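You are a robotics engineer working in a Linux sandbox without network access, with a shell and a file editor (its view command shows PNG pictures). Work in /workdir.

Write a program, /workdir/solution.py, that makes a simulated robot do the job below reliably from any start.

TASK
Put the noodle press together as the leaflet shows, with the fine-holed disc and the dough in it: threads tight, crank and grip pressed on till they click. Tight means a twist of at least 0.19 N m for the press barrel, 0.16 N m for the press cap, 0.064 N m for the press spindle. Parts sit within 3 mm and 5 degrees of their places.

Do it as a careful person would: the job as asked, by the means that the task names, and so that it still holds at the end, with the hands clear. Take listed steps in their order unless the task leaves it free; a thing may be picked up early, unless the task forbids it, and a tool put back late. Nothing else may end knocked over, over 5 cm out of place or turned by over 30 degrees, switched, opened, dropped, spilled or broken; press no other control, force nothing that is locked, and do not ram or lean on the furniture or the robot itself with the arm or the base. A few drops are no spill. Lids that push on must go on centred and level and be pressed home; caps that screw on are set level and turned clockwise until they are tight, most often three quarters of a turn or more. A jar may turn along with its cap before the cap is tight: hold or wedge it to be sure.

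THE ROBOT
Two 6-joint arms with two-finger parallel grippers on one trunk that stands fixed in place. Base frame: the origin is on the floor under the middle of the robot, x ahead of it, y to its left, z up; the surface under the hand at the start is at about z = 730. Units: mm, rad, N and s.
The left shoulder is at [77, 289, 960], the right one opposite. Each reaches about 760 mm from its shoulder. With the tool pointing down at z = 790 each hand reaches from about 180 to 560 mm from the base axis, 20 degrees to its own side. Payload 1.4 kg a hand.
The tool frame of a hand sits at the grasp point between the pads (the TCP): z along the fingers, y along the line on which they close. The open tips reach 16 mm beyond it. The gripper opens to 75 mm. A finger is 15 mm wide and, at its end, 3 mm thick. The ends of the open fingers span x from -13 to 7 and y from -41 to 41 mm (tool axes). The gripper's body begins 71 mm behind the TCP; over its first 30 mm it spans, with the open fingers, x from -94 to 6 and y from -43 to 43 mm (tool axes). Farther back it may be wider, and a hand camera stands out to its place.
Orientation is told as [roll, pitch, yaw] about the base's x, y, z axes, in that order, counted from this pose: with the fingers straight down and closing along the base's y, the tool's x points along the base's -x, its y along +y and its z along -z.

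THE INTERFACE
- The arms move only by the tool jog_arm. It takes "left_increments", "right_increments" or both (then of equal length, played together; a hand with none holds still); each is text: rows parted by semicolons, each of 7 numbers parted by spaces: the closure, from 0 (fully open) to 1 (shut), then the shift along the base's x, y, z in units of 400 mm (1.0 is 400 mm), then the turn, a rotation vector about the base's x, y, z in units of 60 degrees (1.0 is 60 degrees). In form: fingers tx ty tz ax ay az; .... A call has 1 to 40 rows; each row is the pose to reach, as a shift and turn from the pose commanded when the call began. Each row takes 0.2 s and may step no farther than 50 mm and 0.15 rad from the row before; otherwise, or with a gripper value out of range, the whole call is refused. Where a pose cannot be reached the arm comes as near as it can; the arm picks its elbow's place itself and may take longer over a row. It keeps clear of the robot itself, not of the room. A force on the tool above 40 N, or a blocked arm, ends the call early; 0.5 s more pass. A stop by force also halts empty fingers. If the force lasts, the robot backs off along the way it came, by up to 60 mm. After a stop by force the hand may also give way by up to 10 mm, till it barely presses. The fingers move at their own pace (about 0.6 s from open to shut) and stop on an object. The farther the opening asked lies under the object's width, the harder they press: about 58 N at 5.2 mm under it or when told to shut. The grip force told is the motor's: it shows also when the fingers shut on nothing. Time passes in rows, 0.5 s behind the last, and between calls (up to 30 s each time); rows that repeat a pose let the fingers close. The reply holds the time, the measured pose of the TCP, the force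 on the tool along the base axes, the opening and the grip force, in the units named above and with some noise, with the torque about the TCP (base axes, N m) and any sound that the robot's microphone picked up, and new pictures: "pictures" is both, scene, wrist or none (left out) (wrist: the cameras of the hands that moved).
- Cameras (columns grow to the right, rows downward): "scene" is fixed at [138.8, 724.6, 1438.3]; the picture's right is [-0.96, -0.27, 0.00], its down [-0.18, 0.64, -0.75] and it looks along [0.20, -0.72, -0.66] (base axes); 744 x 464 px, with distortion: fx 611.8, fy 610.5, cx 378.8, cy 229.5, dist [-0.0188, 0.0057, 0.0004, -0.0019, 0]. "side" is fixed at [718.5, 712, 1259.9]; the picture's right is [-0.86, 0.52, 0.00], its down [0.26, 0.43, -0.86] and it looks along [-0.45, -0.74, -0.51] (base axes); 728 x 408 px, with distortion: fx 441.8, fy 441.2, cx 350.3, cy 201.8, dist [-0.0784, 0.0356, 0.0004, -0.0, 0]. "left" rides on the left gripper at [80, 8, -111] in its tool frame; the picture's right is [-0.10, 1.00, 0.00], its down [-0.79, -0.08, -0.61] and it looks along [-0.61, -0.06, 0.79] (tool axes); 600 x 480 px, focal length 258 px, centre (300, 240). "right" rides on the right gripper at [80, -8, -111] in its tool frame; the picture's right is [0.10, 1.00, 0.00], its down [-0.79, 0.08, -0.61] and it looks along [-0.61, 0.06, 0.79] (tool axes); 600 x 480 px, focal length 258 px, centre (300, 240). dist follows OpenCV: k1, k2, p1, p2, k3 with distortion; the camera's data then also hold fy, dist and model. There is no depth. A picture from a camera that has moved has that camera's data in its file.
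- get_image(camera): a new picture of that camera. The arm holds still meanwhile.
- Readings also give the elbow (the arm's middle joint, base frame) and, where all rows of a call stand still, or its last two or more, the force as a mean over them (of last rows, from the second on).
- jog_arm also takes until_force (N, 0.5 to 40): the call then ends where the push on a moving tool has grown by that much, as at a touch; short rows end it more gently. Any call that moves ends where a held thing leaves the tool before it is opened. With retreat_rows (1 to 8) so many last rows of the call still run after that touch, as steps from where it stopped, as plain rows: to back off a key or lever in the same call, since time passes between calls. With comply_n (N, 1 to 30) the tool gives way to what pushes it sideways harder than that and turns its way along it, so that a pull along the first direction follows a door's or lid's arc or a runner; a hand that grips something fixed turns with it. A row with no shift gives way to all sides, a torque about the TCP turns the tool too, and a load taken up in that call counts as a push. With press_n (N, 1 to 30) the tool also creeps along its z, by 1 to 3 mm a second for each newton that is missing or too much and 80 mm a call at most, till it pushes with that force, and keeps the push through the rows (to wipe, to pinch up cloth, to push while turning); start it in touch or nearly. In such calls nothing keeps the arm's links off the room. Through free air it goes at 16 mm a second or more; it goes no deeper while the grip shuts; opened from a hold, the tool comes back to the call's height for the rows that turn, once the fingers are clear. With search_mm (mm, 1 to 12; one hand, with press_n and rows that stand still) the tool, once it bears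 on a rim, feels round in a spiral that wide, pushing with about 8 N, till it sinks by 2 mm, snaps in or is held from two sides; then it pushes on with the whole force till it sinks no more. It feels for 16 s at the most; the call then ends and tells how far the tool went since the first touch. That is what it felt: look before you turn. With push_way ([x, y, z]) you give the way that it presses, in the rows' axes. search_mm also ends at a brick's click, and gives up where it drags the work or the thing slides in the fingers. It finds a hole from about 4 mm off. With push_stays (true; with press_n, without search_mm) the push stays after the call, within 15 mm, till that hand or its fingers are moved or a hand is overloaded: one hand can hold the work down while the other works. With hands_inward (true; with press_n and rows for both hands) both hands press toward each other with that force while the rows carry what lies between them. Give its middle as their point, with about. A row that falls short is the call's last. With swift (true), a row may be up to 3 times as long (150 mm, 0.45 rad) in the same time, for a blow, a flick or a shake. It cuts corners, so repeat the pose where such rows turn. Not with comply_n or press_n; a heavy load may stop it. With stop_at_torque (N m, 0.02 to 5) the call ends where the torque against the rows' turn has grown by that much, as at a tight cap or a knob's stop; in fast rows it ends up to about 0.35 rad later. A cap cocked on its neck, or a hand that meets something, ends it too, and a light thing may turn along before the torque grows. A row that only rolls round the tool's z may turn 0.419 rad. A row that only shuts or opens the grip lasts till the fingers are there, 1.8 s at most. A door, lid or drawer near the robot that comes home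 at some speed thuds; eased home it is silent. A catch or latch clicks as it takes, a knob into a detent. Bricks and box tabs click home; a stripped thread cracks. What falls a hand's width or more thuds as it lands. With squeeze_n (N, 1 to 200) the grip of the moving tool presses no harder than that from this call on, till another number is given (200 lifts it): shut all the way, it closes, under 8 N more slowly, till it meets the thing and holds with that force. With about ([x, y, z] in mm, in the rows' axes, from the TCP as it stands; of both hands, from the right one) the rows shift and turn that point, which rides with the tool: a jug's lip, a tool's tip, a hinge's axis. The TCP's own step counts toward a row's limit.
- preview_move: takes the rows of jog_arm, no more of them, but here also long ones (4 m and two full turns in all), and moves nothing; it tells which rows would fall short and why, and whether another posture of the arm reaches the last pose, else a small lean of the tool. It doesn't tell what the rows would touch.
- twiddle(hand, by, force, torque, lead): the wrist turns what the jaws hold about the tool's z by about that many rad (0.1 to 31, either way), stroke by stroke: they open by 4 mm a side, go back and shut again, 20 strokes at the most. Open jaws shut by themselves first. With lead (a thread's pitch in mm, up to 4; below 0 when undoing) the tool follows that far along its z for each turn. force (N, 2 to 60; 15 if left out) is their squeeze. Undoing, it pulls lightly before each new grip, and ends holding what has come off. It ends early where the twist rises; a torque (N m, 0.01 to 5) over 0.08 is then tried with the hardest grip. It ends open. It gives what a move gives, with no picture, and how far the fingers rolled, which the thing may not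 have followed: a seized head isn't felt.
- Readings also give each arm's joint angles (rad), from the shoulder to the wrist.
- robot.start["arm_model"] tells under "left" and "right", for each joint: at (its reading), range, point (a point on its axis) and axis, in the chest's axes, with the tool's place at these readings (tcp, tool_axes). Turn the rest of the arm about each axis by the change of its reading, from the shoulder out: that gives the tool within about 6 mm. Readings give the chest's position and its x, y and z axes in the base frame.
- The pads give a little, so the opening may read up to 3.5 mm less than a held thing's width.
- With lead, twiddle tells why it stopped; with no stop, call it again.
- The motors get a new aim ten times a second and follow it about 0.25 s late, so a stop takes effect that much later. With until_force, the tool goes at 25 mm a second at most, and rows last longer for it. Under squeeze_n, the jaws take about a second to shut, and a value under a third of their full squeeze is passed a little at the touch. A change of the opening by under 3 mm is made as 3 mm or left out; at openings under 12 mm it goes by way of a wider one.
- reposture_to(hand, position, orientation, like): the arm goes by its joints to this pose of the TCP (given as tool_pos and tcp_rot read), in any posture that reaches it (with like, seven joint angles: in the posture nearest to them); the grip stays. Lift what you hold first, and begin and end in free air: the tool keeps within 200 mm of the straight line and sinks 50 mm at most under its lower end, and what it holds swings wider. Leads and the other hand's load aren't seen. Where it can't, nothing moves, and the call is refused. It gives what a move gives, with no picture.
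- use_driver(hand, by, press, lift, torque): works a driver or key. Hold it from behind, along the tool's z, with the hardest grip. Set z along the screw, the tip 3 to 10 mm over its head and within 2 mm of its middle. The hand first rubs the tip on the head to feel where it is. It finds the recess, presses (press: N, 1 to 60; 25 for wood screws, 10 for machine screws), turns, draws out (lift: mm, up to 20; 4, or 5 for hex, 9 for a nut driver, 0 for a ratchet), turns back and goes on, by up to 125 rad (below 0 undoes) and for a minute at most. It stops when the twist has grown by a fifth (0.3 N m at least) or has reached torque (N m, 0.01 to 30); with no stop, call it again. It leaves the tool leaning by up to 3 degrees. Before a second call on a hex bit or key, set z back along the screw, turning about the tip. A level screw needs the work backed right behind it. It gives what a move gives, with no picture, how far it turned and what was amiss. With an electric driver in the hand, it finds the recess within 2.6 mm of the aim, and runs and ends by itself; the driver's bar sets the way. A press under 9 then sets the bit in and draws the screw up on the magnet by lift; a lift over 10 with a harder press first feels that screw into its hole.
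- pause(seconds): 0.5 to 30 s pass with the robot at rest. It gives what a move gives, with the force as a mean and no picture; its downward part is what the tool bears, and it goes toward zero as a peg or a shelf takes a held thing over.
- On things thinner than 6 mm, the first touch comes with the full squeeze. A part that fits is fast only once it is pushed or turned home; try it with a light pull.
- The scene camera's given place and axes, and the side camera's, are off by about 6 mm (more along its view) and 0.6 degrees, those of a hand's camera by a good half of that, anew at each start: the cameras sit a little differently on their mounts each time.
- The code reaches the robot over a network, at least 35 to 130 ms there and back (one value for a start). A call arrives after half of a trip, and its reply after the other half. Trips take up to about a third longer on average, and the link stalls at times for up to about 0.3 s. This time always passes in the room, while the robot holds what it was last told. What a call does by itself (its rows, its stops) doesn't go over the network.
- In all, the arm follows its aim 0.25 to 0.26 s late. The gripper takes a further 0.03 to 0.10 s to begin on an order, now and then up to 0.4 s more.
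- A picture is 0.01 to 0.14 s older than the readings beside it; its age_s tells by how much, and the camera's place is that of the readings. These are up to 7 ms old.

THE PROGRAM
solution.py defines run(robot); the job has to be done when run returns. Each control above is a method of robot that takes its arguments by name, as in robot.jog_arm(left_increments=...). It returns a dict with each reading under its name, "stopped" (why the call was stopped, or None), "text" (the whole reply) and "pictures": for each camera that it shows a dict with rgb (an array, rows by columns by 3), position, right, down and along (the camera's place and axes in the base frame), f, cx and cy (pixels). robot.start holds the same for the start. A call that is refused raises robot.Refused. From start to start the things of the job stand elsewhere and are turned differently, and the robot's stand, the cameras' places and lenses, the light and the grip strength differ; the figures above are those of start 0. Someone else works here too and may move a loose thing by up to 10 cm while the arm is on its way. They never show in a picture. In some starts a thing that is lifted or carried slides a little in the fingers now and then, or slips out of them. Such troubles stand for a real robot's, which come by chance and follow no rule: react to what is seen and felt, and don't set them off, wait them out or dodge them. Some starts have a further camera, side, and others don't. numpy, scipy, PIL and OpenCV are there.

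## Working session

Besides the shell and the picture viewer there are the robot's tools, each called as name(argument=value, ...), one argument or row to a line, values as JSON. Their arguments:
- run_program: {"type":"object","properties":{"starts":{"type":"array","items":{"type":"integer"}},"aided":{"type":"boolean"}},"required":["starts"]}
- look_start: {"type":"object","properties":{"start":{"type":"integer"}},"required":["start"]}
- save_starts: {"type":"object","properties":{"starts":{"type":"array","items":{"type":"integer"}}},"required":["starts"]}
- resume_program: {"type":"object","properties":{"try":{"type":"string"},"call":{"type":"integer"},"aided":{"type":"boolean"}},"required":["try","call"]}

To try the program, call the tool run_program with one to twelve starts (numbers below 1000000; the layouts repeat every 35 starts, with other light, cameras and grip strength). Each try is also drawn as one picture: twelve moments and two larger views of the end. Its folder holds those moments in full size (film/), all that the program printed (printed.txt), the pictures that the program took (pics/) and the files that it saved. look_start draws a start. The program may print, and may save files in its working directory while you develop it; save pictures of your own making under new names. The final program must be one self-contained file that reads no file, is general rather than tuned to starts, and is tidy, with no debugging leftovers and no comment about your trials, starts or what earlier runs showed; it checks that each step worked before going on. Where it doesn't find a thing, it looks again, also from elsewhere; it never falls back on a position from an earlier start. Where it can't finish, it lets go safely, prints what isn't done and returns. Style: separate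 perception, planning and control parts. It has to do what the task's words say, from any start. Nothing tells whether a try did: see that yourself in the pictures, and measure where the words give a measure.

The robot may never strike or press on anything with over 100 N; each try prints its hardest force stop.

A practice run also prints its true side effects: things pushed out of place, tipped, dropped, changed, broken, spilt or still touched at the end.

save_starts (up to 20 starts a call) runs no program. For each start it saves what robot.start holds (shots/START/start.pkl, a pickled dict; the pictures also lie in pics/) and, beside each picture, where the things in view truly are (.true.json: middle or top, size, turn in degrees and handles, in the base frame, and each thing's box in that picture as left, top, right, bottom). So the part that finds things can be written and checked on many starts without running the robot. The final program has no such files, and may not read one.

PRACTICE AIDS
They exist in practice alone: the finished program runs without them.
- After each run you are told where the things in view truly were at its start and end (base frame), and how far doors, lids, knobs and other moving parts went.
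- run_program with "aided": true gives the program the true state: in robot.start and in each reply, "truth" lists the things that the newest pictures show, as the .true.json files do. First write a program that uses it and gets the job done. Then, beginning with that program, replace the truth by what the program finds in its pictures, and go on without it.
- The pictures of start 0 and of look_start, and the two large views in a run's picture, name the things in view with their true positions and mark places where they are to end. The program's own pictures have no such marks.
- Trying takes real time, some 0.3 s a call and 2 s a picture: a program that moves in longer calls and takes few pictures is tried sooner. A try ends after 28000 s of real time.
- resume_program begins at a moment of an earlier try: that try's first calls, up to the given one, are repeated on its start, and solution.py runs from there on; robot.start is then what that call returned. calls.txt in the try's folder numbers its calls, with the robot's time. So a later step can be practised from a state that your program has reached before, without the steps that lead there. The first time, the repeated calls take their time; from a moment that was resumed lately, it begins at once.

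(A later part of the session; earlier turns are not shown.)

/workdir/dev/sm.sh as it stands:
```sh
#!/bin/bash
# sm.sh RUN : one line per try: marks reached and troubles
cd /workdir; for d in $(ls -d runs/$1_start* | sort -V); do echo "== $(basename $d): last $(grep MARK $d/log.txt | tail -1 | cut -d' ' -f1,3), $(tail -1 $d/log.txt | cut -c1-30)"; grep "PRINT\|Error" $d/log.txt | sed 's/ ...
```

run_program(
  starts=[4,22,19,2,3,9,10,21,32,13],
  aided=true,
)

```text
start 4: the program ran to its end; ended at 1313 s after 688 calls; force stops 0; side effects: none; picture: runs/035_start4/film.png
truly, at the start (base frame, mm): fine-holed disc middle [329.0, 185.0, 753.0], turned -90.0 degrees; dough roll middle [419.0, 231.0, 783.0], turned -126.0 degrees; press piston middle [592.0, 169.0, 754.0], turned -70.0 degrees; press barrel middle [264.0, -178.0, 767.0], turned 66.0 degrees; press cap middle [273.0, -16.0, 757.0], turned -48.0 degrees; press spindle middle [509.0, -360.0, 801.0], turned -90.0 degrees; press crank middle [399.0, -365.0, 764.0], turned -90.0 degrees; wooden crank grip middle [354.0, -446.0, 753.0], turned -133.0 degrees; star disc middle [329.0, 100.0, 753.0], turned -90.0 degrees; ribbon disc middle [329.0, 270.0, 753.0], turned -90.0 degrees; blue parts board middle [419.0, -70.0, 753.0], turned -90.0 degrees; press ring middle [459.0, -40.0, 751.0], turned -90.0 degrees
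truly, at the end (base frame, mm): fine-holed disc middle [356.0, -183.0, 747.0], turned -138.0 degrees; dough roll middle [356.0, -183.0, 789.0], turned 171.0 degrees; press piston middle [356.0, -183.0, 842.0], turned -104.0 degrees; press barrel middle [357.0, -184.0, 804.0], turned -38.0 degrees; press cap middle [357.0, -184.0, 864.0], turned 106.0 degrees; press spindle middle [357.0, -184.0, 916.0], turned -45.0 degrees; press crank middle [339.0, -202.0, 978.0], turned -135.0 degrees; wooden crank grip middle [320.0, -221.0, 990.0], turned -123.0 degrees; ribbon disc middle [329.0, 270.0, 753.0], turned -90.0 degrees; press ring middle [370.0, -136.0, 751.0], turned -106.0 degrees; star disc middle [329.0, 100.0, 753.0], turned -90.0 degrees; blue parts board middle [419.0, -70.0, 753.0], turned -90.0 degrees
Trouble with the barrel: the left hand was stopped (out of reach).
Trouble with the crank: the crank sits so askew in the fingers that its place is out of reach.
The noodle press is put together.

start 22: the program ran to its end; ended at 1317 s after 656 calls; force stops 0; side effects: none; picture: runs/035_start22/film.png
truly, at the start (base frame, mm): fine-holed disc middle [379.0, 235.0, 753.0], turned -90.0 degrees; dough roll middle [620.0, 172.0, 783.0], turned 95.0 degrees; press piston middle [308.0, 95.0, 754.0], turned 73.0 degrees; press barrel middle [597.0, 87.0, 767.0], turned 128.0 degrees; press cap middle [556.0, -175.0, 757.0], turned -125.0 degrees; press spindle middle [559.0, -310.0, 801.0], turned -90.0 degrees; press crank middle [449.0, -315.0, 764.0], turned -90.0 degrees; wooden crank grip middle [452.0, -198.0, 753.0], turned -33.0 degrees; star disc middle [379.0, 150.0, 753.0], turned -90.0 degrees; blue parts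 board middle [469.0, -20.0, 753.0], turned -90.0 degrees; press ring middle [509.0, 10.0, 751.0], turned -90.0 degrees; ribbon disc middle [379.0, 320.0, 753.0], turned -90.0 degrees; dish brush middle [-100.0, -698.0, 930.0], turned 180.0 degrees
truly, at the end (base frame, mm): fine-holed disc middle [332.0, -190.0, 747.0], turned -101.0 degrees; dough roll middle [332.0, -191.0, 789.0], turned 68.0 degrees; press piston middle [331.0, -191.0, 842.0], turned -36.0 degrees; press barrel middle [332.0, -191.0, 804.0], turned 10.0 degrees; press cap middle [332.0, -191.0, 864.0], turned -36.0 degrees; press spindle middle [332.0, -191.0, 916.0], turned -64.0 degrees; press crank middle [309.0, -202.0, 978.0], turned -155.0 degrees; wooden crank grip middle [284.0, -213.0, 990.0], turned -139.0 degrees; ribbon disc middle [379.0, 320.0, 753.0], turned -90.0 degrees; press ring middle [347.0, -143.0, 751.0], turned -108.0 degrees; star disc middle [379.0, 150.0, 753.0], turned -90.0 degrees
The noodle press is put together.

start 19: the program ran to its end; ended at 1364 s after 716 calls; force stops 0; side effects: none; picture: runs/035_start19/film.png
truly, at the start (base frame, mm): fine-holed disc middle [329.0, 235.0, 753.0], turned -90.0 degrees; dough roll middle [380.0, -69.0, 783.0], turned -10.0 degrees; press piston middle [484.0, 313.0, 754.0], turned -61.0 degrees; press barrel middle [495.0, -220.0, 767.0], turned 74.0 degrees; press cap middle [366.0, 2.0, 757.0], turned -89.0 degrees; press spindle middle [509.0, -310.0, 801.0], turned -90.0 degrees; press crank middle [399.0, -315.0, 764.0], turned -90.0 degrees; wooden crank grip middle [562.0, -389.0, 753.0], turned -106.0 degrees; star disc middle [329.0, 150.0, 753.0], turned -90.0 degrees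; ribbon disc middle [329.0, 320.0, 753.0], turned -90.0 degrees; press ring middle [459.0, 10.0, 751.0], turned -90.0 degrees; blue parts board middle [419.0, -20.0, 753.0], turned -90.0 degrees
truly, at the end (base frame, mm): fine-holed disc middle [297.0, -185.0, 747.0], turned -111.0 degrees; dough roll middle [295.0, -186.0, 789.0], turned -18.0 degrees; press piston middle [296.0, -184.0, 842.0], turned -106.0 degrees; press barrel middle [295.0, -185.0, 804.0], turned 166.0 degrees; press cap middle [295.0, -185.0, 864.0], turned 65.0 degrees; press spindle middle [295.0, -185.0, 916.0], turned -65.0 degrees; press crank middle [272.0, -195.0, 978.0], turned -156.0 degrees; wooden crank grip middle [248.0, -206.0, 990.0], turned -116.0 degrees; ribbon disc middle [329.0, 320.0, 753.0], turned -90.0 degrees; press ring middle [287.0, -135.0, 751.0], turned -80.0 degrees; star disc middle [329.0, 150.0, 753.0], turned -90.0 degrees
The noodle press is put together.

start 2: the program ran to its end; ended at 1233 s after 689 calls; force stops 0; side effects: none; picture: runs/035_start2/film.png
truly, at the start (base frame, mm): fine-holed disc middle [379.0, 135.0, 753.0], turned -90.0 degrees; dough roll middle [682.0, 134.0, 766.0], turned -21.0 degrees; press piston middle [608.0, -34.0, 754.0], turned 61.0 degrees; press barrel middle [449.0, -332.0, 767.0], turned 73.0 degrees; press cap middle [337.0, -105.0, 757.0], turned -108.0 degrees; press spindle middle [559.0, -410.0, 801.0], turned -90.0 degrees; press crank middle [449.0, -415.0, 764.0], turned -90.0 degrees; wooden crank grip middle [464.0, -502.0, 753.0], turned -178.0 degrees; blue parts board middle [469.0, -120.0, 753.0], turned -90.0 degrees; ribbon disc middle [379.0, 220.0, 753.0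], turned -90.0 degrees; press ring middle [509.0, -90.0, 751.0], turned -90.0 degrees; star disc middle [379.0, 50.0, 753.0], turned -90.0 degrees
truly, at the end (base frame, mm): fine-holed disc middle [340.0, -263.0, 747.0], turned -142.0 degrees; dough roll middle [683.0, 133.0, 765.0], turned -23.0 degrees; press piston middle [608.0, -34.0, 754.0], turned 61.0 degrees; press barrel middle [341.0, -264.0, 804.0], turned 101.0 degrees; press cap middle [337.0, -105.0, 757.0], turned -108.0 degrees; press spindle middle [559.0, -410.0, 801.0], turned -90.0 degrees; press crank middle [449.0, -416.0, 764.0], turned -90.0 degrees; wooden crank grip middle [464.0, -502.0, 753.0], turned -178.0 degrees; ribbon disc middle [379.0, 220.0, 753.0], turned -90.0 degrees; press ring middle [365.0, -219.0, 751.0], turned -118.0 degrees; star disc middle [379.0, 50.0, 753.0], turned -90.0 degrees; blue parts board middle [469.0, -120.0, 753.0], turned -90.0 degrees
Trouble with the dough: no hand can bring the dough to its place.
Trouble with the dough: no hand can bring the dough to its place.
Trouble with the dough: no hand can bring the dough to its place.
Trouble with the dough: no hand can bring the dough to its place.
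Trouble with the dough: no hand can bring the dough to its place.
Trouble with the dough: no hand can bring the dough to its place.
Giving up: the dough could not be put on. Not done: dough, piston, cap, spindle, crank, grip.

start 3: the program ran to its end; ended at 667 s after 312 calls; force stops 0; side effects: none; picture: runs/035_start3/film.png
truly, at the start (base frame, mm): fine-holed disc middle [329.0, 235.0, 753.0], turned -90.0 degrees; dough roll middle [392.0, 278.0, 783.0], turned 68.0 degrees; press piston middle [231.0, 82.0, 751.0], turned -174.0 degrees; press barrel middle [595.0, 24.0, 767.0], turned 163.0 degrees; press cap middle [519.0, -172.0, 757.0], turned 108.0 degrees; press spindle middle [509.0, -310.0, 801.0], turned -90.0 degrees; press crank middle [399.0, -315.0, 764.0], turned -90.0 degrees; wooden crank grip middle [331.0, -107.0, 753.0], turned -112.0 degrees; star disc middle [329.0, 150.0, 753.0], turned -90.0 degrees; blue parts board middle [419.0, -20.0, 753.0], turned -90.0 degrees; press ring middle [459.0, 10.0, 751.0], turned -90.0 degrees; ribbon disc middle [329.0, 320.0, 753.0], turned -90.0 degrees
truly, at the end (base frame, mm): fine-holed disc middle [335.0, -204.0, 747.0], turned 152.0 degrees; dough roll middle [392.0, 278.0, 783.0], turned 68.0 degrees; press piston middle [231.0, 82.0, 751.0], turned -174.0 degrees; press barrel middle [592.0, 27.0, 767.0], turned 132.0 degrees; press cap middle [519.0, -172.0, 757.0], turned 108.0 degrees; press spindle middle [509.0, -310.0, 801.0], turned -90.0 degrees; press crank middle [399.0, -315.0, 764.0], turned -90.0 degrees; wooden crank grip middle [331.0, -107.0, 753.0], turned -112.0 degrees; ribbon disc middle [329.0, 320.0, 753.0], turned -90.0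 degrees; star disc middle [329.0, 150.0, 753.0], turned -90.0 degrees; press ring middle [358.0, -158.0, 751.0], turned -117.0 degrees
Trouble with the barrel: no hand can bring the barrel to its place.
Trouble with the barrel: no hand can bring the barrel to its place.
Trouble with the barrel: no hand can bring the barrel to its place.
Trouble with the barrel: no hand can bring the barrel to its place.
Trouble with the barrel: no hand can bring the barrel to its place.
Trouble with the barrel: no hand can bring the barrel to its place.
Giving up: the barrel could not be put on. Not done: barrel, dough, piston, cap, spindle, crank, grip.

start 9: the program ran to its end; ended at 1549 s after 836 calls; force stops 0; side effects: none; picture: runs/035_start9/film.png
truly, at the start (base frame, mm): fine-holed disc middle [329.0, 135.0, 753.0], turned -90.0 degrees; dough roll middle [475.0, 155.0, 783.0], turned 60.0 degrees; press piston middle [263.0, 56.0, 754.0], turned 82.0 degrees; press barrel middle [593.0, -222.0, 767.0], turned -138.0 degrees; press cap middle [263.0, -291.0, 757.0], turned 59.0 degrees; press spindle middle [509.0, -410.0, 801.0], turned -90.0 degrees; press crank middle [399.0, -415.0, 764.0], turned -90.0 degrees; wooden crank grip middle [549.0, -145.0, 753.0], turned -63.0 degrees; star disc middle [329.0, 50.0, 753.0], turned -90.0 degrees; ribbon disc middle [329.0, 220.0, 753.0], turned -90.0 degrees; press ring middle [459.0, -90.0, 751.0], turned -90.0 degrees; blue parts board middle [419.0, -120.0, 753.0], turned -90.0 degrees
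truly, at the end (base frame, mm): fine-holed disc middle [341.0, -209.0, 747.0], turned -31.0 degrees; dough roll middle [342.0, -208.0, 789.0], turned 28.0 degrees; press piston middle [341.0, -210.0, 842.0], turned 35.0 degrees; press barrel middle [341.0, -209.0, 804.0], turned 19.0 degrees; press cap middle [341.0, -209.0, 864.0], turned -37.0 degrees; press spindle middle [341.0, -209.0, 916.0], turned -47.0 degrees; press crank middle [323.0, -227.0, 978.0], turned -135.0 degrees; wooden crank grip middle [304.0, -246.0, 990.0], turned -145.0 degrees; ribbon disc middle [329.0, 219.0, 753.0], turned -90.0 degrees; press ring middle [356.0, -161.0, 751.0], turned -107.0 degrees; blue parts board middle [419.0, -121.0, 753.0], turned -90.0 degrees; star disc middle [329.0, 49.0, 753.0], turned -90.0 degrees
Trouble with the barrel: no hand can bring the barrel to its place.
The noodle press is put together.

start 10: the program ran to its end; ended at 58 s after 43 calls; force stops 0; side effects: none; picture: runs/035_start10/film.png
truly, at the start (base frame, mm): fine-holed disc middle [429.0, 135.0, 753.0], turned -90.0 degrees; dough roll middle [541.0, 35.0, 783.0], turned 152.0 degrees; press piston middle [387.0, -31.0, 754.0], turned 102.0 degrees; press barrel middle [349.0, -187.0, 767.0], turned 91.0 degrees; press cap middle [464.0, -225.0, 757.0], turned -44.0 degrees; press spindle middle [609.0, -410.0, 801.0], turned -90.0 degrees; press crank middle [499.0, -415.0, 764.0], turned -90.0 degrees; wooden crank grip middle [350.0, -332.0, 753.0], turned -110.0 degrees; star disc middle [429.0, 50.0, 753.0], turned -90.0 degrees; ribbon disc middle [429.0, 220.0, 753.0], turned -90.0 degrees; blue parts board middle [519.0, -120.0, 753.0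], turned -90.0 degrees; press ring middle [559.0, -90.0, 751.0], turned -90.0 degrees
truly, at the end (base frame, mm): fine-holed disc middle [429.0, 135.0, 753.0], turned -90.0 degrees; dough roll middle [541.0, 35.0, 783.0], turned 152.0 degrees; press piston middle [387.0, -31.0, 754.0], turned 102.0 degrees; press barrel middle [349.0, -187.0, 767.0], turned 91.0 degrees; press cap middle [464.0, -225.0, 757.0], turned -44.0 degrees; press spindle middle [609.0, -410.0, 801.0], turned -90.0 degrees; press crank middle [499.0, -415.0, 764.0], turned -90.0 degrees; wooden crank grip middle [350.0, -332.0, 753.0], turned -110.0 degrees; ribbon disc middle [429.0, 220.0, 753.0], turned -90.0 degrees
CRASH ValueError: attempt to get argmax of an empty sequence

start 21: the program ran to its end; ended at 1905 s after 1002 calls; force stops 0; side effects: none; picture: runs/035_start21/film.png
truly, at the start (base frame, mm): fine-holed disc middle [329.0, 235.0, 753.0], turned -90.0 degrees; dough roll middle [413.0, -129.0, 783.0], turned -75.0 degrees; press piston middle [607.0, 201.0, 751.0], turned 34.0 degrees; press barrel middle [266.0, 46.0, 767.0], turned -6.0 degrees; press cap middle [610.0, -75.0, 754.0], turned 175.0 degrees; press spindle middle [509.0, -310.0, 801.0], turned -90.0 degrees; press crank middle [399.0, -315.0, 764.0], turned -90.0 degrees; wooden crank grip middle [536.0, -145.0, 753.0], turned -117.0 degrees; star disc middle [329.0, 150.0, 753.0], turned -90.0 degrees; blue parts board middle [419.0, -20.0, 753.0], turned -90.0 degrees; ribbon disc middle [329.0, 320.0, 753.0], turned -90.0 degrees; press ring middle [459.0, 10.0, 751.0], turned -90.0 degrees
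truly, at the end (base frame, mm): fine-holed disc middle [310.0, -213.0, 747.0], turned -41.0 degrees; dough roll middle [310.0, -214.0, 789.0], turned 61.0 degrees; press piston middle [309.0, -213.0, 842.0], turned -36.0 degrees; press barrel middle [309.0, -213.0, 804.0], turned 35.0 degrees; press cap middle [309.0, -213.0, 864.0], turned 25.0 degrees; press spindle middle [309.0, -213.0, 916.0], turned -69.0 degrees; press crank middle [285.0, -222.0, 978.0], turned -159.0 degrees; wooden crank grip middle [260.0, -232.0, 990.0], turned -133.0 degrees; ribbon disc middle [329.0, 320.0, 753.0], turned -90.0 degrees; press ring middle [328.0, -167.0, 751.0], turned -113.0 degrees; star disc middle [329.0, 150.0, 753.0], turned -90.0 degrees
Trouble with the disc: the right hand was stopped (the ring slipped out).
Trouble with the dough: the right hand was stopped (the dough slipped out).
Trouble with the piston: no hand can bring the piston to its place.
Trouble with the piston: the left hand was stopped (the piston slipped out).
Trouble with the cap: the right hand was stopped (stopped in row 4 (right hand): the held thing left the tool; the commanded pose is now the measured one).
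The noodle press is put together.

start 32: the program ran to its end; ended at 1425 s after 729 calls; force stops 0; side effects: none; picture: runs/035_start32/film.png
truly, at the start (base frame, mm): fine-holed disc middle [279.0, 185.0, 753.0], turned -90.0 degrees; dough roll middle [575.0, -127.0, 771.0], turned 10.0 degrees; press piston middle [566.0, 43.0, 748.0], turned 145.0 degrees; press barrel middle [204.0, -75.0, 767.0], turned 46.0 degrees; press cap middle [320.0, -36.0, 757.0], turned -99.0 degrees; press spindle middle [459.0, -360.0, 801.0], turned -90.0 degrees; press crank middle [349.0, -365.0, 764.0], turned -90.0 degrees; wooden crank grip middle [247.0, -339.0, 753.0], turned 132.0 degrees; star disc middle [279.0, 100.0, 753.0], turned -90.0 degrees; blue parts board middle [369.0, -70.0, 753.0], turned -90.0 degrees; press ring middle [409.0, -40.0, 751.0], turned -90.0 degrees; ribbon disc middle [279.0, 270.0, 753.0], turned -90.0 degrees; noodle press leaflet middle [726.0, 54.0, 863.0], turned -90.0 degrees
truly, at the end (base frame, mm): fine-holed disc middle [314.0, -203.0, 747.0], turned -160.0 degrees; dough roll middle [315.0, -205.0, 789.0], turned 22.0 degrees; press piston middle [316.0, -203.0, 842.0], turned 116.0 degrees; press barrel middle [315.0, -203.0, 804.0], turned 89.0 degrees; press cap middle [315.0, -203.0, 864.0], turned 63.0 degrees; press spindle middle [315.0, -203.0, 916.0], turned -62.0 degrees; press crank middle [293.0, -216.0, 978.0], turned -151.0 degrees; wooden crank grip middle [270.0, -229.0, 990.0], turned -141.0 degrees; ribbon disc middle [279.0, 270.0, 753.0], turned -90.0 degrees; press ring middle [342.0, -161.0, 751.0], turned -122.0 degrees; star disc middle [279.0, 100.0, 753.0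], turned -90.0 degrees; blue parts board middle [369.0, -70.0, 753.0], turned -90.0 degrees
Trouble with the barrel: no hand can bring the barrel to its place.
The noodle press is put together.

start 13: the program ran to its end; ended at 1402 s after 807 calls; force stops 0; side effects: none; picture: runs/035_start13/film.png
truly, at the start (base frame, mm): fine-holed disc middle [379.0, 235.0, 753.0], turned -90.0 degrees; dough roll middle [640.0, -82.0, 783.0], turned -168.0 degrees; press piston middle [642.0, 216.0, 754.0], turned -4.0 degrees; press barrel middle [475.0, -399.0, 767.0], turned 101.0 degrees; press cap middle [381.0, -127.0, 757.0], turned 164.0 degrees; press spindle middle [559.0, -310.0, 801.0], turned -90.0 degrees; press crank middle [449.0, -315.0, 764.0], turned -90.0 degrees; wooden crank grip middle [306.0, -170.0, 753.0], turned 102.0 degrees; star disc middle [379.0, 150.0, 753.0], turned -90.0 degrees; ribbon disc middle [379.0, 320.0, 753.0], turned -90.0 degrees; blue parts board middle [469.0, -20.0, 753.0], turned -90.0 degrees; press ring middle [509.0, 10.0, 751.0], turned -90.0 degrees; noodle press leaflet middle [799.0, 155.0, 863.0], turned -85.0 degrees
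truly, at the end (base frame, mm): fine-holed disc middle [330.0, -50.0, 747.0], turned -90.0 degrees; dough roll middle [330.0, -48.0, 789.0], turned -150.0 degrees; press piston middle [330.0, -49.0, 842.0], turned -61.0 degrees; press barrel middle [330.0, -50.0, 804.0], turned -20.0 degrees; press cap middle [330.0, -50.0, 864.0], turned 27.0 degrees; press spindle middle [330.0, -50.0, 916.0], turned -50.0 degrees; press crank middle [311.0, -66.0, 978.0], turned -139.0 degrees; wooden crank grip middle [291.0, -84.0, 990.0], turned -148.0 degrees; ribbon disc middle [379.0, 320.0, 753.0], turned -90.0 degrees; star disc middle [379.0, 150.0, 753.0], turned -90.0 degrees
The noodle press is put together.
```

```bash
cd /workdir; dev/sm.sh 035 | grep "^=="
```

```text
== 035_start2: last 466 dough, 689 END wall 2237
== 035_start3: last 77 barrel, 312 END wall 1140
== 035_start4: last 663 tighten, 688 END wall 2315
== 035_start9: last 812 tighten, 836 END wall 2831
== 035_start10: last 43 disc, 43 END wall 149
== 035_start13: last 783 tighten, 807 END wall 2642
== 035_start19: last 690 tighten, 716 END wall 2571
== 035_start21: last 979 tighten, 1002 END wall 3116
== 035_start22: last 633 tighten, 656 END wall 2392
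== 035_start32: last 702 tighten, 729 END wall 2507
```

```bash
cd /workdir; wc -l src/*; cat dev/lib.py; tail -25 runs/035_start10/log.txt | cut -c1-220
```

```text
    16 src/00_head.py
   201 src/10_geometry.py
   210 src/15_shapes.py
   345 src/20_sight.py
   152 src/25_fit.py
   210 src/30_find.py
    41 src/32_tell.py
    97 src/34_follow.py
   215 src/40_room.py
   241 src/42_grasps.py
    55 src/44_views.py
   211 src/46_steps.py
   161 src/50_hand.py
   189 src/60_mover.py
    87 src/62_scout.py
   317 src/64_fitter.py
   109 src/70_job.py
  2857 total
import sys,glob,pickle,os,json,time
sys.path.insert(0,'/workdir/dev')
for _f in sorted(glob.glob('/workdir/src/*.py')): exec(compile(open(_f).read(),_f,'exec'),globals())
np.set_printoptions(precision=2,suppress=True,linewidth=200)
exec(open('/workdir/dev/debug.py').read())
def rundir(n): return '/workdir/runs/'+n if os.path.isdir('/workdir/runs/'+n) else sorted(glob.glob('/workdir/runs/%s*'%n))[0]
def grid(ims,w=4,name='a'):
    ims=ims+[ims[0]*0]*(-len(ims)%w); cv2.imwrite('/workdir/dev/v/%s.jpg'%name,np.vstack([np.hstack(ims[i:i+w]) for i in range(0,len(ims),w)]),[1,90])
class FakeRobot:
    Refused=Exception
def offline(run,mark):
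    import base64,zlib
    st=pickle.loads(zlib.decompress(base64.b64decode(open(rundir(run)+'/state_%s.txt'%mark).read())))
    cal=Calibration(st['start']); cal.errors=st['errors']; cal.board=st['board']; room=Room(cal)
    for n,P in st['P'].items(): room.things[n]=Thing(SHAPES[n.split('#')[0]],P)
    gp=GraspPlanner(room); room.postures=dict(gp.parked); return cal,room,gp
def survey(s):
    D=pickle.load(open(glob.glob('/workdir/runs/01[678]_start%d/survey.pkl'%s)[0],'rb'))
    cal=Calibration(D['start']); cal.errors=D['errors']; cal.board=D['board']; cal.shots=[unpack(x) for x in D['shots']]
    T=D['truth']; c=T['blue parts board']['centre']; B=pose([*cal.board[:2],0],turn(cal.board[2]*Z))@pose([-c[0],-c[1],0])
    D['C']={n:place(B,np.array([t['centre']]))[0] for n,t in T.items()}; D['B']=B
    D['C2']={n:place(B,np.array([t['centre']]))[0] for n,t in D.get('truth2',T).items()}
    return cal,D
def found(s):
    out=[]
    for n,P,k,t,sc in pickle.load(open('/workdir/dev/found/%d.pkl'%s,'rb')): r=LOOKS[n][1][k]; out.append(Sighting(r.shape(n),P,n,r,t,sc))
    return out
def job_at(run,mark):
    import base64
    return loads(base64.b64decode(open(rundir(run)+'/state_%s.txt'%mark).read()))[1]
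def fits(run):
    f=open(rundir(run)+'/fits.pkls','rb')
    while True:
        try: yield loads(pickle.load(f))
        except EOFError: return
    self.prepare(step)
    ~~~~~~~~~~~~^^^^^^
  File "solution.py", line 2872, in prepare
    self.clear(self.site, in_the_way)
    ~~~~~~~~~~^^^^^^^^^^^^^^^^^^^^^^^
  File "solution.py", line 2885, in clear
    self.mover.shift(name, ends)
    ~~~~~~~~~~~~~~~~^^^^^^^^^^^^
  File "solution.py", line 2344, in shift
    hand, transfer = self.fetch(name, ends)
                     ~~~~~~~~~~^^^^^^^^^^^^
  File "solution.py", line 2329, in fetch
    transfers = self.planner.transfers(name, ends) or self.planner.transfers(name, ends, tuple(self.room.things))
                ~~~~~~~~~~~~~~~~~~~~~~^^^^^^^^^^^^
  File "solution.py", line 2970, in g
    r=f(s,*a,**k)
  File "solution.py", line 1706, in transfers
    worth, way = self._best_way(part, stands, len(ends))
                 ~~~~~~~~~~~~~~^^^^^^^^^^^^^^^^^^^^^^^^^
  File "solution.py", line 1729, in _best_way
    end = 1 + worth[1:1 + end_count].argmax()
              ~~~~~~~~~~~~~~~~~~~~~~~~~~~~~^^
ValueError: attempt to get argmax of an empty sequence

43 END wall 149
```

```bash
cd /workdir; cat src/42_grasps.py src/46_steps.py
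```

```text
# =============================================================================
# Planning: grasps and transfers
# =============================================================================

@dataclass
class Hold:
    """A way to hold a part: across width at a height on its axis, depth beyond the TCP, leaning by tilt.

    The hand aims lower by the length dig, so that the fingertips are sure to bear on the board.
    """

    width: float
    height: float
    depth: float
    tilt: float
    merit: float = 0.0
    frame: np.ndarray = field(default_factory=lambda: np.eye(4))
    dig: float = 0.0

    @property
    def jaws(self):
        """The opening to come with."""
        return min(FULL_OPENING, self.width + 16)

    def grasps(self, spins):
        """The tool's poses in the part's frame, from these sides."""
        axes = hand_axes(spins, self.tilt)
        return self.frame @ pose(self.height * Z - self.depth * axes[..., 2], axes)


def holds(width, height, depth, tilts, best=0.0, merit=0.0, frame=np.eye(4)):
    """Holds at several tilts (degrees); the nearer to the best tilt, the better."""
    return [Hold(width, height, depth, np.radians(tilt), merit - abs(tilt - best) / 12, frame) for tilt in tilts]


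def low_holds(width, foot, tilts, best=0.0, merit=0.0, dig=0.0):
    """Holds with the fingertips' lowest corner at the height foot."""
    out = holds(width, foot, 10, tilts, best, merit)
    for hold in out:
        hold.height += 6 * np.cos(hold.tilt) + max(7 * np.sin(hold.tilt), -10 * np.sin(hold.tilt))
        hold.dig = dig
    return out


@dataclass
class Part:
    """How a part is handled: its holds, the squeeze, and the sides from which it can be taken.

    lies lists whether it can be set down upright (False) and on its side (True). A soft part is pressed in by
    give and no more. It is lifted clear by rise, and in the press the jaws may open by leeway.
    """

    holds: list
    squeeze: float
    spins: np.ndarray = field(default_factory=lambda: np.radians(np.arange(0, 360, 15)))
    round: bool = True
    lies: tuple = (False,)
    give: float = 0.0
    rise: float = 30.0
    leeway: float = 16.0

    @cached_property
    def grasps(self):
        return np.array([hold.grasps(self.spins) for hold in self.holds])


HANDLE_FRAME = pose([0, 0, 9.5]) @ ALONG_X
STEEP = (-100, -85, -70, -55, -45, -35, -20, 0, 20, 35, 45, 55, 70, 85, 100, 115, 130)
GENTLE = (-30, -15, 0, 10, 20, 30, 40, 48)
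PARTS = {
    "ring": Part(low_holds(61, 3, GENTLE, 10), 200, round=False),
    "disc": Part(holds(49, 1.1, 11, (-10, 0, 10, 20, 30, 37), 0) + low_holds(49, 1.3, (0, 7), 0, -20, dig=6), 18, lies=(), leeway=6),
    "barrel": Part(holds(51, 78, 0, STEEP, 30) + holds(50, 95, 3, STEEP[:-3], 20, -1), 200, lies=(False, True)),
    "dough": Part(holds(41, 70, 6, STEEP[2:-3], 10) + holds(41, 45, 2, STEEP + (145,), 40, -15), 200, lies=(False, True), give=6),
    "piston": Part(low_holds(16, 12.5, GENTLE) + low_holds(42.6, 2, GENTLE, merit=-15), 30, leeway=9),
    "cap": Part(low_holds(57.5, 2.5, GENTLE) + low_holds(23.6, 17, GENTLE, merit=-3), 200),
    "spindle": Part(holds(21.2, 103, 3, GENTLE + (60,)) + holds(21.2, 103, 12, (-105, -90, -75, -60, -45, 45, 60, 75, 90, 105), 0, -5),
                    200, lies=(True,), rise=50),
    "crank": Part(low_holds(19, 3.8, (-40, -30, -20, -10, 0, 10, 20, 30, 40), 5), 200, np.array([0, np.pi]), round=False),
    "grip": Part(holds(21, 19, 10, STEEP, 30), 200, lies=(False, True)),
}
RIM = Part(low_holds(61, 16, (0, 10, 20, 30)), 12)
HANDLE = Part(holds(19, 110, 11.5, (-58, -52, -46), -30, 0, HANDLE_FRAME), 200, np.array([np.pi]), round=False)


@dataclass
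class Stand:
    """A pose of a part, with each side's scores (holds, spins) for handling it there."""

    pose: np.ndarray
    scores: dict
    merit: float = 0.0

    @property
    def best(self):
        return max(scores.max() for scores in self.scores.values())


@dataclass
class Transfer:
    """One hand takes a part at grasp (the tool in the part's frame) and lets it go with the tool at release.

    choice is the grasp's place in the part's table of holds and spins.
    """

    side: str
    hold: Hold
    grasp: np.ndarray
    goal: np.ndarray
    release: np.ndarray
    choice: tuple


def withdrawn(tools, distance):
    return tools @ pose([0, 0, -distance])


def strain(q):
    """How unsteady the arm is for being stretched out."""
    return 8 * ramp(q[..., 2], 1.0, 0.7) + 60 * ramp(q[..., 2], 0.7, 0.4)


def upright(spot, yaw=0.0):
    return pose(spot, turn(yaw * Z))


def lying(shape, spot, yaw):
    """A round part on its side with its middle over a spot and its top end toward the heading yaw."""
    axes = np.array([Z, np.cross(level(yaw), Z), level(yaw)]).T
    return pose(spot + shape.corners[:, 0].max() * Z - axes @ shape.middle, axes)


class GraspPlanner:
    """Chooses hands, holds and spots to set things down by trying them all against the room."""

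    STAND_OFF = 45.0
    TRANSFER_COST = 45.0

    def __init__(self, room):
        self.room = room
        self.parked = {side: Posture(room.chains[side].ik(pose([240, -400, 985] * MIRROR[side], hand_axes(-0.5 * MIRROR[side][1], 0.1))))
                       for side in SIDES}

    def rate(self, side, name, part, thing, rise=30.0, close=(), others=None, usable=None):
        """Scores (holds, spins) for handling a part, placed as thing, that comes or goes rise mm upright.

        The score is -inf where there is no room, and for holds that are not usable.
        """
        room, chain, where = self.room, self.room.chains[side], thing.pose
        scores = np.full((len(part.holds), len(part.spins)), -np.inf)
        tools = where @ part.grasps
        able = (tools[..., 2, 2] < 0.2) & (chain.room(chain.ik(tools)) > room.JOINT_ROOM + 0.04)
        for row, hold, poses, spins in zip(scores, part.holds, tools, able):
            if not spins.any() or (usable and not usable(hold)):
                continue
            poses = poses[spins]
            way = [poses, shifted(poses, rise * Z), withdrawn(poses, 20), withdrawn(poses, self.STAND_OFF)]
            q = chain.ik(np.stack(way))
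            joint_room = chain.room(q).min(0)
            own = room.from_thing(thing, *room.spheres(side, Posture(q[0], hold.width + 3))[:2])
            clear = room.clearance(side, Posture(q.reshape(-1, 6), hold.jaws), close, (name,), others or self.parked[other_side(side)])
            clear = clear.reshape(len(way), -1) - [[0], [3], [2], [6]]
            score = (hold.merit + 0.6 * np.minimum(clear, 20).mean(0) + 15 * np.minimum(joint_room, 0.35)
                     - 1.5 * np.abs(q[0, :, 4] - np.pi / 2) - 0.5 * np.abs(q[0, :, 5]) - strain(q).max(0)
                     - 40 * ~room.overlooks(side, way[3], where[:3, 3]))
            good = (clear.min(0) >= room.TIGHT) & (own > -0.5) & (joint_room > room.JOINT_ROOM + 0.04)
            row[spins] = np.where(good & (np.ptp(q, axis=0).max(-1) < 0.9), score, -np.inf)
        return scores

    def stand(self, name, where, merit=0.0, sides=SIDES, **conditions):
        part, thing = PARTS[name], Thing(SHAPES[name], where)
        return Stand(where, {side: self.rate(side, name, part, thing, **conditions) if side in sides
                             else np.full(part.grasps.shape[:2], -np.inf) for side in SIDES}, merit)

    def present_stand(self, name, close=()):
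        return self.stand(name, self.room.grounded(self.room.things[name]), rise=PARTS[name].rise, close=close)

    def spots(self, stride):
        """Points on a grid over the board, where a hand may reach them."""
        x, y = (np.arange(-half + 38, half - 37, stride) for half in BOARD_HALF)
        spots = place(self.room.calibration.board_pose, np.array([(a, b, 0) for a in x for b in y]))
        return spots[(spots[:, 0] > 230) & (spots[:, 0] < 500) & (np.abs(spots[:, 1]) < 380)]

    def relays(self, name, flat):
        """Stands on free spots of the board: upright ones, or flat ones."""
        shape, part = SHAPES[name], PARTS[name]
        yaws = np.radians(np.arange(0, 360, 45)) if flat or not part.round else [0.0]
        poses = [lying(shape, spot, yaw) if flat else upright(spot, yaw) for spot in self.spots(35) for yaw in yaws]
        footing = np.array([self.room.footing(Thing(shape, where), (name,)) for where in poses])
        merits = np.minimum(footing, 55) / 5 - 11 - 8 * flat
        chosen = []
        for k in np.argsort(-merits + self.room.random.uniform(0, 3, len(poses))):
            if footing[k] > 25 and len(chosen) < 90 and all(np.hypot(*np.multiply(gap(poses[k], poses[j]), (1, 90))) > 65 for j in chosen):
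                chosen.append(k)
        return [self.stand(name, poses[k], merits[k]) for k in chosen]

    def transfers(self, name, ends, close=()):
        """The best series of transfers that brings a part to one of the end stands; empty if there is none."""
        part = PARTS[name]
        stands = [self.present_stand(name, close)] + ends
        worth, way = self._best_way(part, stands, len(ends))
        for flat in part.lies:
            if worth > (-60 if flat else -25):
                break
            stands += self.relays(name, flat)
            worth, way = self._best_way(part, stands, len(ends))
        return [self._transfer(part, stands[a], stands[b]) for a, b in zip(way, way[1:])]

    @staticmethod
    def links(part, stands):
        """The worth of the best single transfer from each stand to each other one."""
        scores = np.array([np.concatenate([s.scores[side].max(1) if part.round else s.scores[side].ravel() for side in SIDES]) for s in stands])
        return (scores[:, None] + scores).max(-1) + np.array([s.merit for s in stands])

    def _best_way(self, part, stands, end_count):
        """The worth of the best way from the first stand to an end stand (they follow it), and its stands."""
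        links = self.links(part, stands) - self.TRANSFER_COST
        links[1:1 + end_count] = -np.inf
        worth, ways = links[0], [[0, k] for k in range(len(stands))]
        for _ in range(2):
            longer = worth[:, None] + links
            ways = [ways[j] + [k] if longer[j, k] > worth[k] else ways[k] for k, j in enumerate(longer.argmax(0))]
            worth = np.maximum(worth, longer.max(0))
        end = 1 + worth[1:1 + end_count].argmax()
        return worth[end], ways[end] if np.isfinite(worth[end]) else []

    @staticmethod
    def _transfer(part, start, end):
        taken, given = (np.array([stand.scores[side] for side in SIDES]) for stand in (start, end))
        total = taken + (given.max(-1, keepdims=True) if part.round else given)
        side, hold, first = np.unravel_index(total.argmax(), total.shape)
        second = given[side, hold].argmax() if part.round else first
        return Transfer(SIDES[side], part.holds[hold], part.grasps[hold, first], end.pose, end.pose @ part.grasps[hold, second], (hold, first))

    @staticmethod
    def releases(part, transfer, ends):
        """Scores, goals and tool poses of the ways to bring a part to the end stands, once it is held for a transfer."""
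        hold, first = transfer.choice
        ways = [(end.merit + end.scores[transfer.side][hold, spin], end.pose, end.pose @ part.grasps[hold, spin])
                for end in ends for spin in (range(len(part.spins)) if part.round else [first])]
        return sorted((way for way in ways if np.isfinite(way[0])), key=lambda way: -way[0])
# =============================================================================
# Planning: the steps of the work, and the place for it
# =============================================================================

TURNER, HOLDER = "right", "left"
PIN = np.array([53.0, 0.0, 0.0])


@dataclass
class Thread:
    """How a part is screwed on: the hold for it, the twist asked (N m), and a squeeze that slips at about three times that.

    The open jaws are over the part when drawn back by clear.
    """

    hold: Hold
    twist: float
    squeeze: float
    pitch: float
    clear: float

    @property
    def proof(self):
        """The wrist's reading (N m) that shows the thread to be well over tight, whatever the joint's own friction."""
        return 0.17 + 1.35 * self.twist


@dataclass
class Step:
    """How a part joins the press. The heights are those of its underside over the ring's.

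    It first meets the press at mouth, the hand brings it down to entry, and it is home at seat.
    There at least the share likeness of its edges shows.
    """

    name: str
    mouth: float
    entry: float
    seat: float
    thread: Thread = None
    clicks: bool = False
    likeness: float = 0.45
    usable: object = None

    def scene(self, home):
        """The middle and the size of what a camera has to see while the part goes in: the mouth, and brass below it."""
        lower = max(self.mouth - 200, 0)
        return at_height(home, BOARD_TOP + self.mouth - lower)[:3, 3], 60 + 0.4 * lower


STEPS = (
    Step("disc", 19.0, 27.0, 4.8, likeness=0.65),
    Step("barrel", 19.0, 15.0, 7.3, Thread(Hold(50, 95, 3, 0), 0.19, 26, 3.0, 52), usable=lambda hold: abs(hold.tilt) < 0.7),
    Step("dough", 117.3, 62.0, 6.5, likeness=0.6, usable=lambda hold: hold.height > 60),
    Step("piston", 117.3, 104.0, 88.3, usable=lambda hold: hold.width < 20),
    Step("cap", 117.3, 114.0, 107.0, Thread(Hold(57.5, 8.5, 10, 0), 0.16, 23, 3.0, 40), usable=lambda hold: hold.width > 50),
    Step("spindle", 137.0, 131.0, 114.0, Thread(Hold(21.2, 103, 3, 0), 0.064, 22, 4.0, 25)),
    Step("crank", 233.0, 226.0, 222.5, clicks=True),
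    Step("grip", 250.5, 238.0, 228.5, clicks=True, usable=lambda hold: abs(hold.tilt) < 1.0),
)
LOOSE = ("barrel", "dough", "piston", "cap", "grip")
# The space that the press and the hand on its handle take up, in the ring's frame.
WORK_SPACE = Shape(Lathe([(0, -15), (62, -15), (62, 260), (0, 260)]), Block([0, -36, -15], [185, 36, 45]),
                   Block([60, -42, 22], [300, 42, 45]), Block([40, -75, 45], [300, 75, 200]))
ROOMY_WORK_SPACE = Shape(Lathe([(0, -15), (85, -15), (85, 100), (0, 100)]), Block([0, -55, -15], [290, 55, 100]))


def press_shape(places):
    """The ring with the parts that are on it, whose poses are given in its frame."""
    shape = SHAPES["ring"]
    for name, where in places.items():
        if name != "dough":
            shape = shape.joined(SHAPES[name], where)
    return shape


def places_for(step, places):
    """Where the step's part may be home, in the ring's frame; the leaflet's way first."""
    if step.name == "crank":
        yaws = heading(places["spindle"][:3, 0]) + np.pi / 2 * np.arange(4)
        return [upright(step.seat * Z, yaw) for yaw in yaws[np.argsort(np.cos(yaws))]]
    return [upright(step.seat * Z + (places["crank"][:3, :3] @ PIN if step.name == "grip" else 0))]


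class SitePlanner:
    """Finds where the press is best put together, and how the hands can work on it there."""

    CLEARING = 25.0

    def __init__(self, room, grasps):
        self.room, self.grasps = room, grasps

    def end_stands(self, step, ring, places):
        """Stands from which the step's part can be let down into the press."""
        lowest = max(step.entry, step.mouth - 8)
        return [self.grasps.stand(step.name, ring @ at_height(where, lowest), -60.0 * rank,
                                  (TURNER,) if step.clicks else SIDES, rise=step.mouth + 14 - lowest, close=("ring",), usable=step.usable)
                for rank, where in enumerate(places_for(step, places))]

    def hovering(self, step, transfer, ends, opening, cargo):
        """The goal, and the tool's pose over it, that suit both the carrying hand and the one that looks on; None if out of reach."""
        chain, best, most = self.room.chains[transfer.side], None, -np.inf
        for score, goal, release in self.grasps.releases(PARTS[step.name], transfer, ends)[:12]:
            rises = self.room.things["ring"].pose[2, 3] + step.mouth - goal[2, 3] + np.array([24, 19, 14, 10])
            tools = shifted(release @ inverse(cargo.pose @ cargo.grasp), np.outer(rises, Z))
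            able = chain.room(chain.ik(tools)) > self.room.JOINT_ROOM
            if able.any():
                tool = tools[able.argmax()]
                carrier = Posture(chain.ik(tool), opening, cargo)
                views = viewpoints(self.room, *step.scene(goal), {other_side(transfer.side): carrier}, WATCH_DIP, swing_way(tool))
                worth = score - 3 * able.argmax() + (views[0][0] + min(len(views), 4) if views else -100)
                if worth > most:
                    best, most = (goal, tool), worth
        return best

    def spot_for_disc(self, site):
        """The pose of the ring at which a hand best brings the disc to it: where it is, the site, or elsewhere."""
        things, ring = self.room.things, self.room.things["ring"]
        options = [(0, ring.pose), (0, site)]
        options += [(stand.merit - 30, stand.pose) for stand in self.grasps.relays("ring", False)[:30] if stand.best > -20]
        start, worths = self.grasps.present_stand("disc"), []
        for merit, where in options:
            things["ring"] = Thing(ring.shape, where)
            worths.append(merit + self.grasps.links(PARTS["disc"], [start] + self.end_stands(STEPS[0], where, {}))[0, 1])
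        things["ring"] = ring
        return options[np.argmax(worths)][1]

    def press_hold(self, side, part, frame=np.eye(4), others=None):
        """The score, the hold and the grasp by which a hand best takes the press at a part, whose pose in it is frame."""
        press = self.room.things["ring"]
        thing = Thing(press.shape.moved(inverse(frame)), press.pose @ frame)
        scores = self.grasps.rate(side, "ring", part, thing, 5, others=others)
        hold, spin = np.unravel_index(scores.argmax(), scores.shape)
        return scores.max(), part.holds[hold], frame @ part.grasps[hold, spin]

    def rim_holds(self):
        """The best side, hold and grasp for the top of the ring's wall, in each of three directions."""
        scores = np.array([self.grasps.rate(side, "ring", RIM, self.room.things["ring"], 10) for side in SIDES])
        out = []
        for sector in range(3):
            these = np.where((RIM.spins + 0.01) % np.pi // (np.pi / 3) == sector, scores, -np.inf)
            side, hold, spin = np.unravel_index(these.argmax(), these.shape)
            if np.isfinite(these.max()):
                out.append((SIDES[side], RIM.holds[hold], RIM.grasps[hold, spin]))
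        return out

    def stroke(self, hold, centre, others):
        """The first and last yaw of the widest clockwise turn that the turning hand can make round a part."""
        chain = self.room.chains[TURNER]
        yaws = heading(centre - chain.base) + np.arange(2.0, -2.0, -0.1)
        q = chain.ik(pose(centre) @ hold.grasps(yaws))
        free = self.room.clearance(TURNER, Posture(q, hold.jaws), skip=("ring",), others=others) >= 3 * self.room.TIGHT
        runs, count = ndimage.label(free & (chain.room(q) > 0.13))
        widest = yaws[runs == 1 + np.bincount(runs, minlength=2)[1:].argmax()] if count else yaws[:1]
        return widest[0], widest[-1]

    def intruders(self, site):
        """The things that lie in the work space of a site."""
        return [name for name, thing in self.room.things.items()
                if name != "ring" and WORK_SPACE.distance(place(inverse(site) @ thing.pose, thing.shape.corners)).min() < 0]

    def site(self, steps):
        """The best pose of the ring for these steps, and the loose parts that have to make room for it."""
        room, things = self.room, self.room.things
        bases = {side: room.chains[side].base for side in SIDES}
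        options, present = [], things["ring"].pose
        for site in [present] + [upright(spot, yaw) for spot in self.grasps.spots(15) for yaw in np.radians(np.arange(50, 126, 12))]:
            reach, span = (np.linalg.norm(site[:2, 3] - bases[side][:2]) for side in (TURNER, HOLDER))
            if 215 < reach < 365 and span < 690:
                inside = self.intruders(site)
                merit = (20 * (site is present) - max(reach - 290, 250 - reach, 0) / 4 - max(span - 560, 0) / 8
                         - 8 * abs(heading(site[:3, 0]) - 1.3))
                options.append((merit - self.CLEARING * len(inside), site, [name for name in inside if name in LOOSE]))
        chosen = []
        for option in sorted(options, key=lambda option: -option[0]):
            if len(chosen) < 16 and all(np.hypot(*np.multiply(gap(option[1], other[1]), (1, 70))) > 35 for other in chosen):
                chosen.append(option)
        try:
            worths = []
            for merit, site, in_the_way in chosen:
                room.things = {name: thing for name, thing in things.items() if name not in in_the_way}
                worths.append(merit + self._worth(site, steps, in_the_way))
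        finally:
            room.things = things
        return chosen[np.argmax(worths)][1:]

    def _worth(self, site, steps, in_the_way):
        """How well, with the ring at a site, the hands can hold it, turn the threads and take up the parts.

        Loose parts that the press would hem in are added to in_the_way.
        """
        room, places = self.room, {}
        worth = -200.0 * (room.footing(Thing(SHAPES["ring"], site), ("ring",)) < 14)
        for step in STEPS:
            if step in steps and step.name in room.things:
                room.things.pop("ring", None)
                freely = self.grasps.present_stand(step.name).best
                room.things["ring"] = Thing(press_shape(places), site)
                loss = max(freely, -60) - max(self.grasps.present_stand(step.name).best, -60)
                if loss > self.CLEARING and step.name in LOOSE:
                    in_the_way.append(step.name)
                worth -= min(loss, self.CLEARING) if step.name in LOOSE else 2 * loss
                del room.things[step.name]
            if step in steps and step.thread:
                room.things["ring"] = Thing(press_shape(places), site)
                score, hold, grasp = self.press_hold(HOLDER, HANDLE)
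                others = Posture(room.chains[HOLDER].ik(site @ grasp), hold.jaws)
                first, last = self.stroke(step.thread.hold, site[:3, 3] + step.mouth * Z, others)
                worth += max(score, -100) / 2 + 4 * (first - last) - 60 * (first - last < 1.0)
            places[step.name] = places_for(step, places)[0]
        return worth
```

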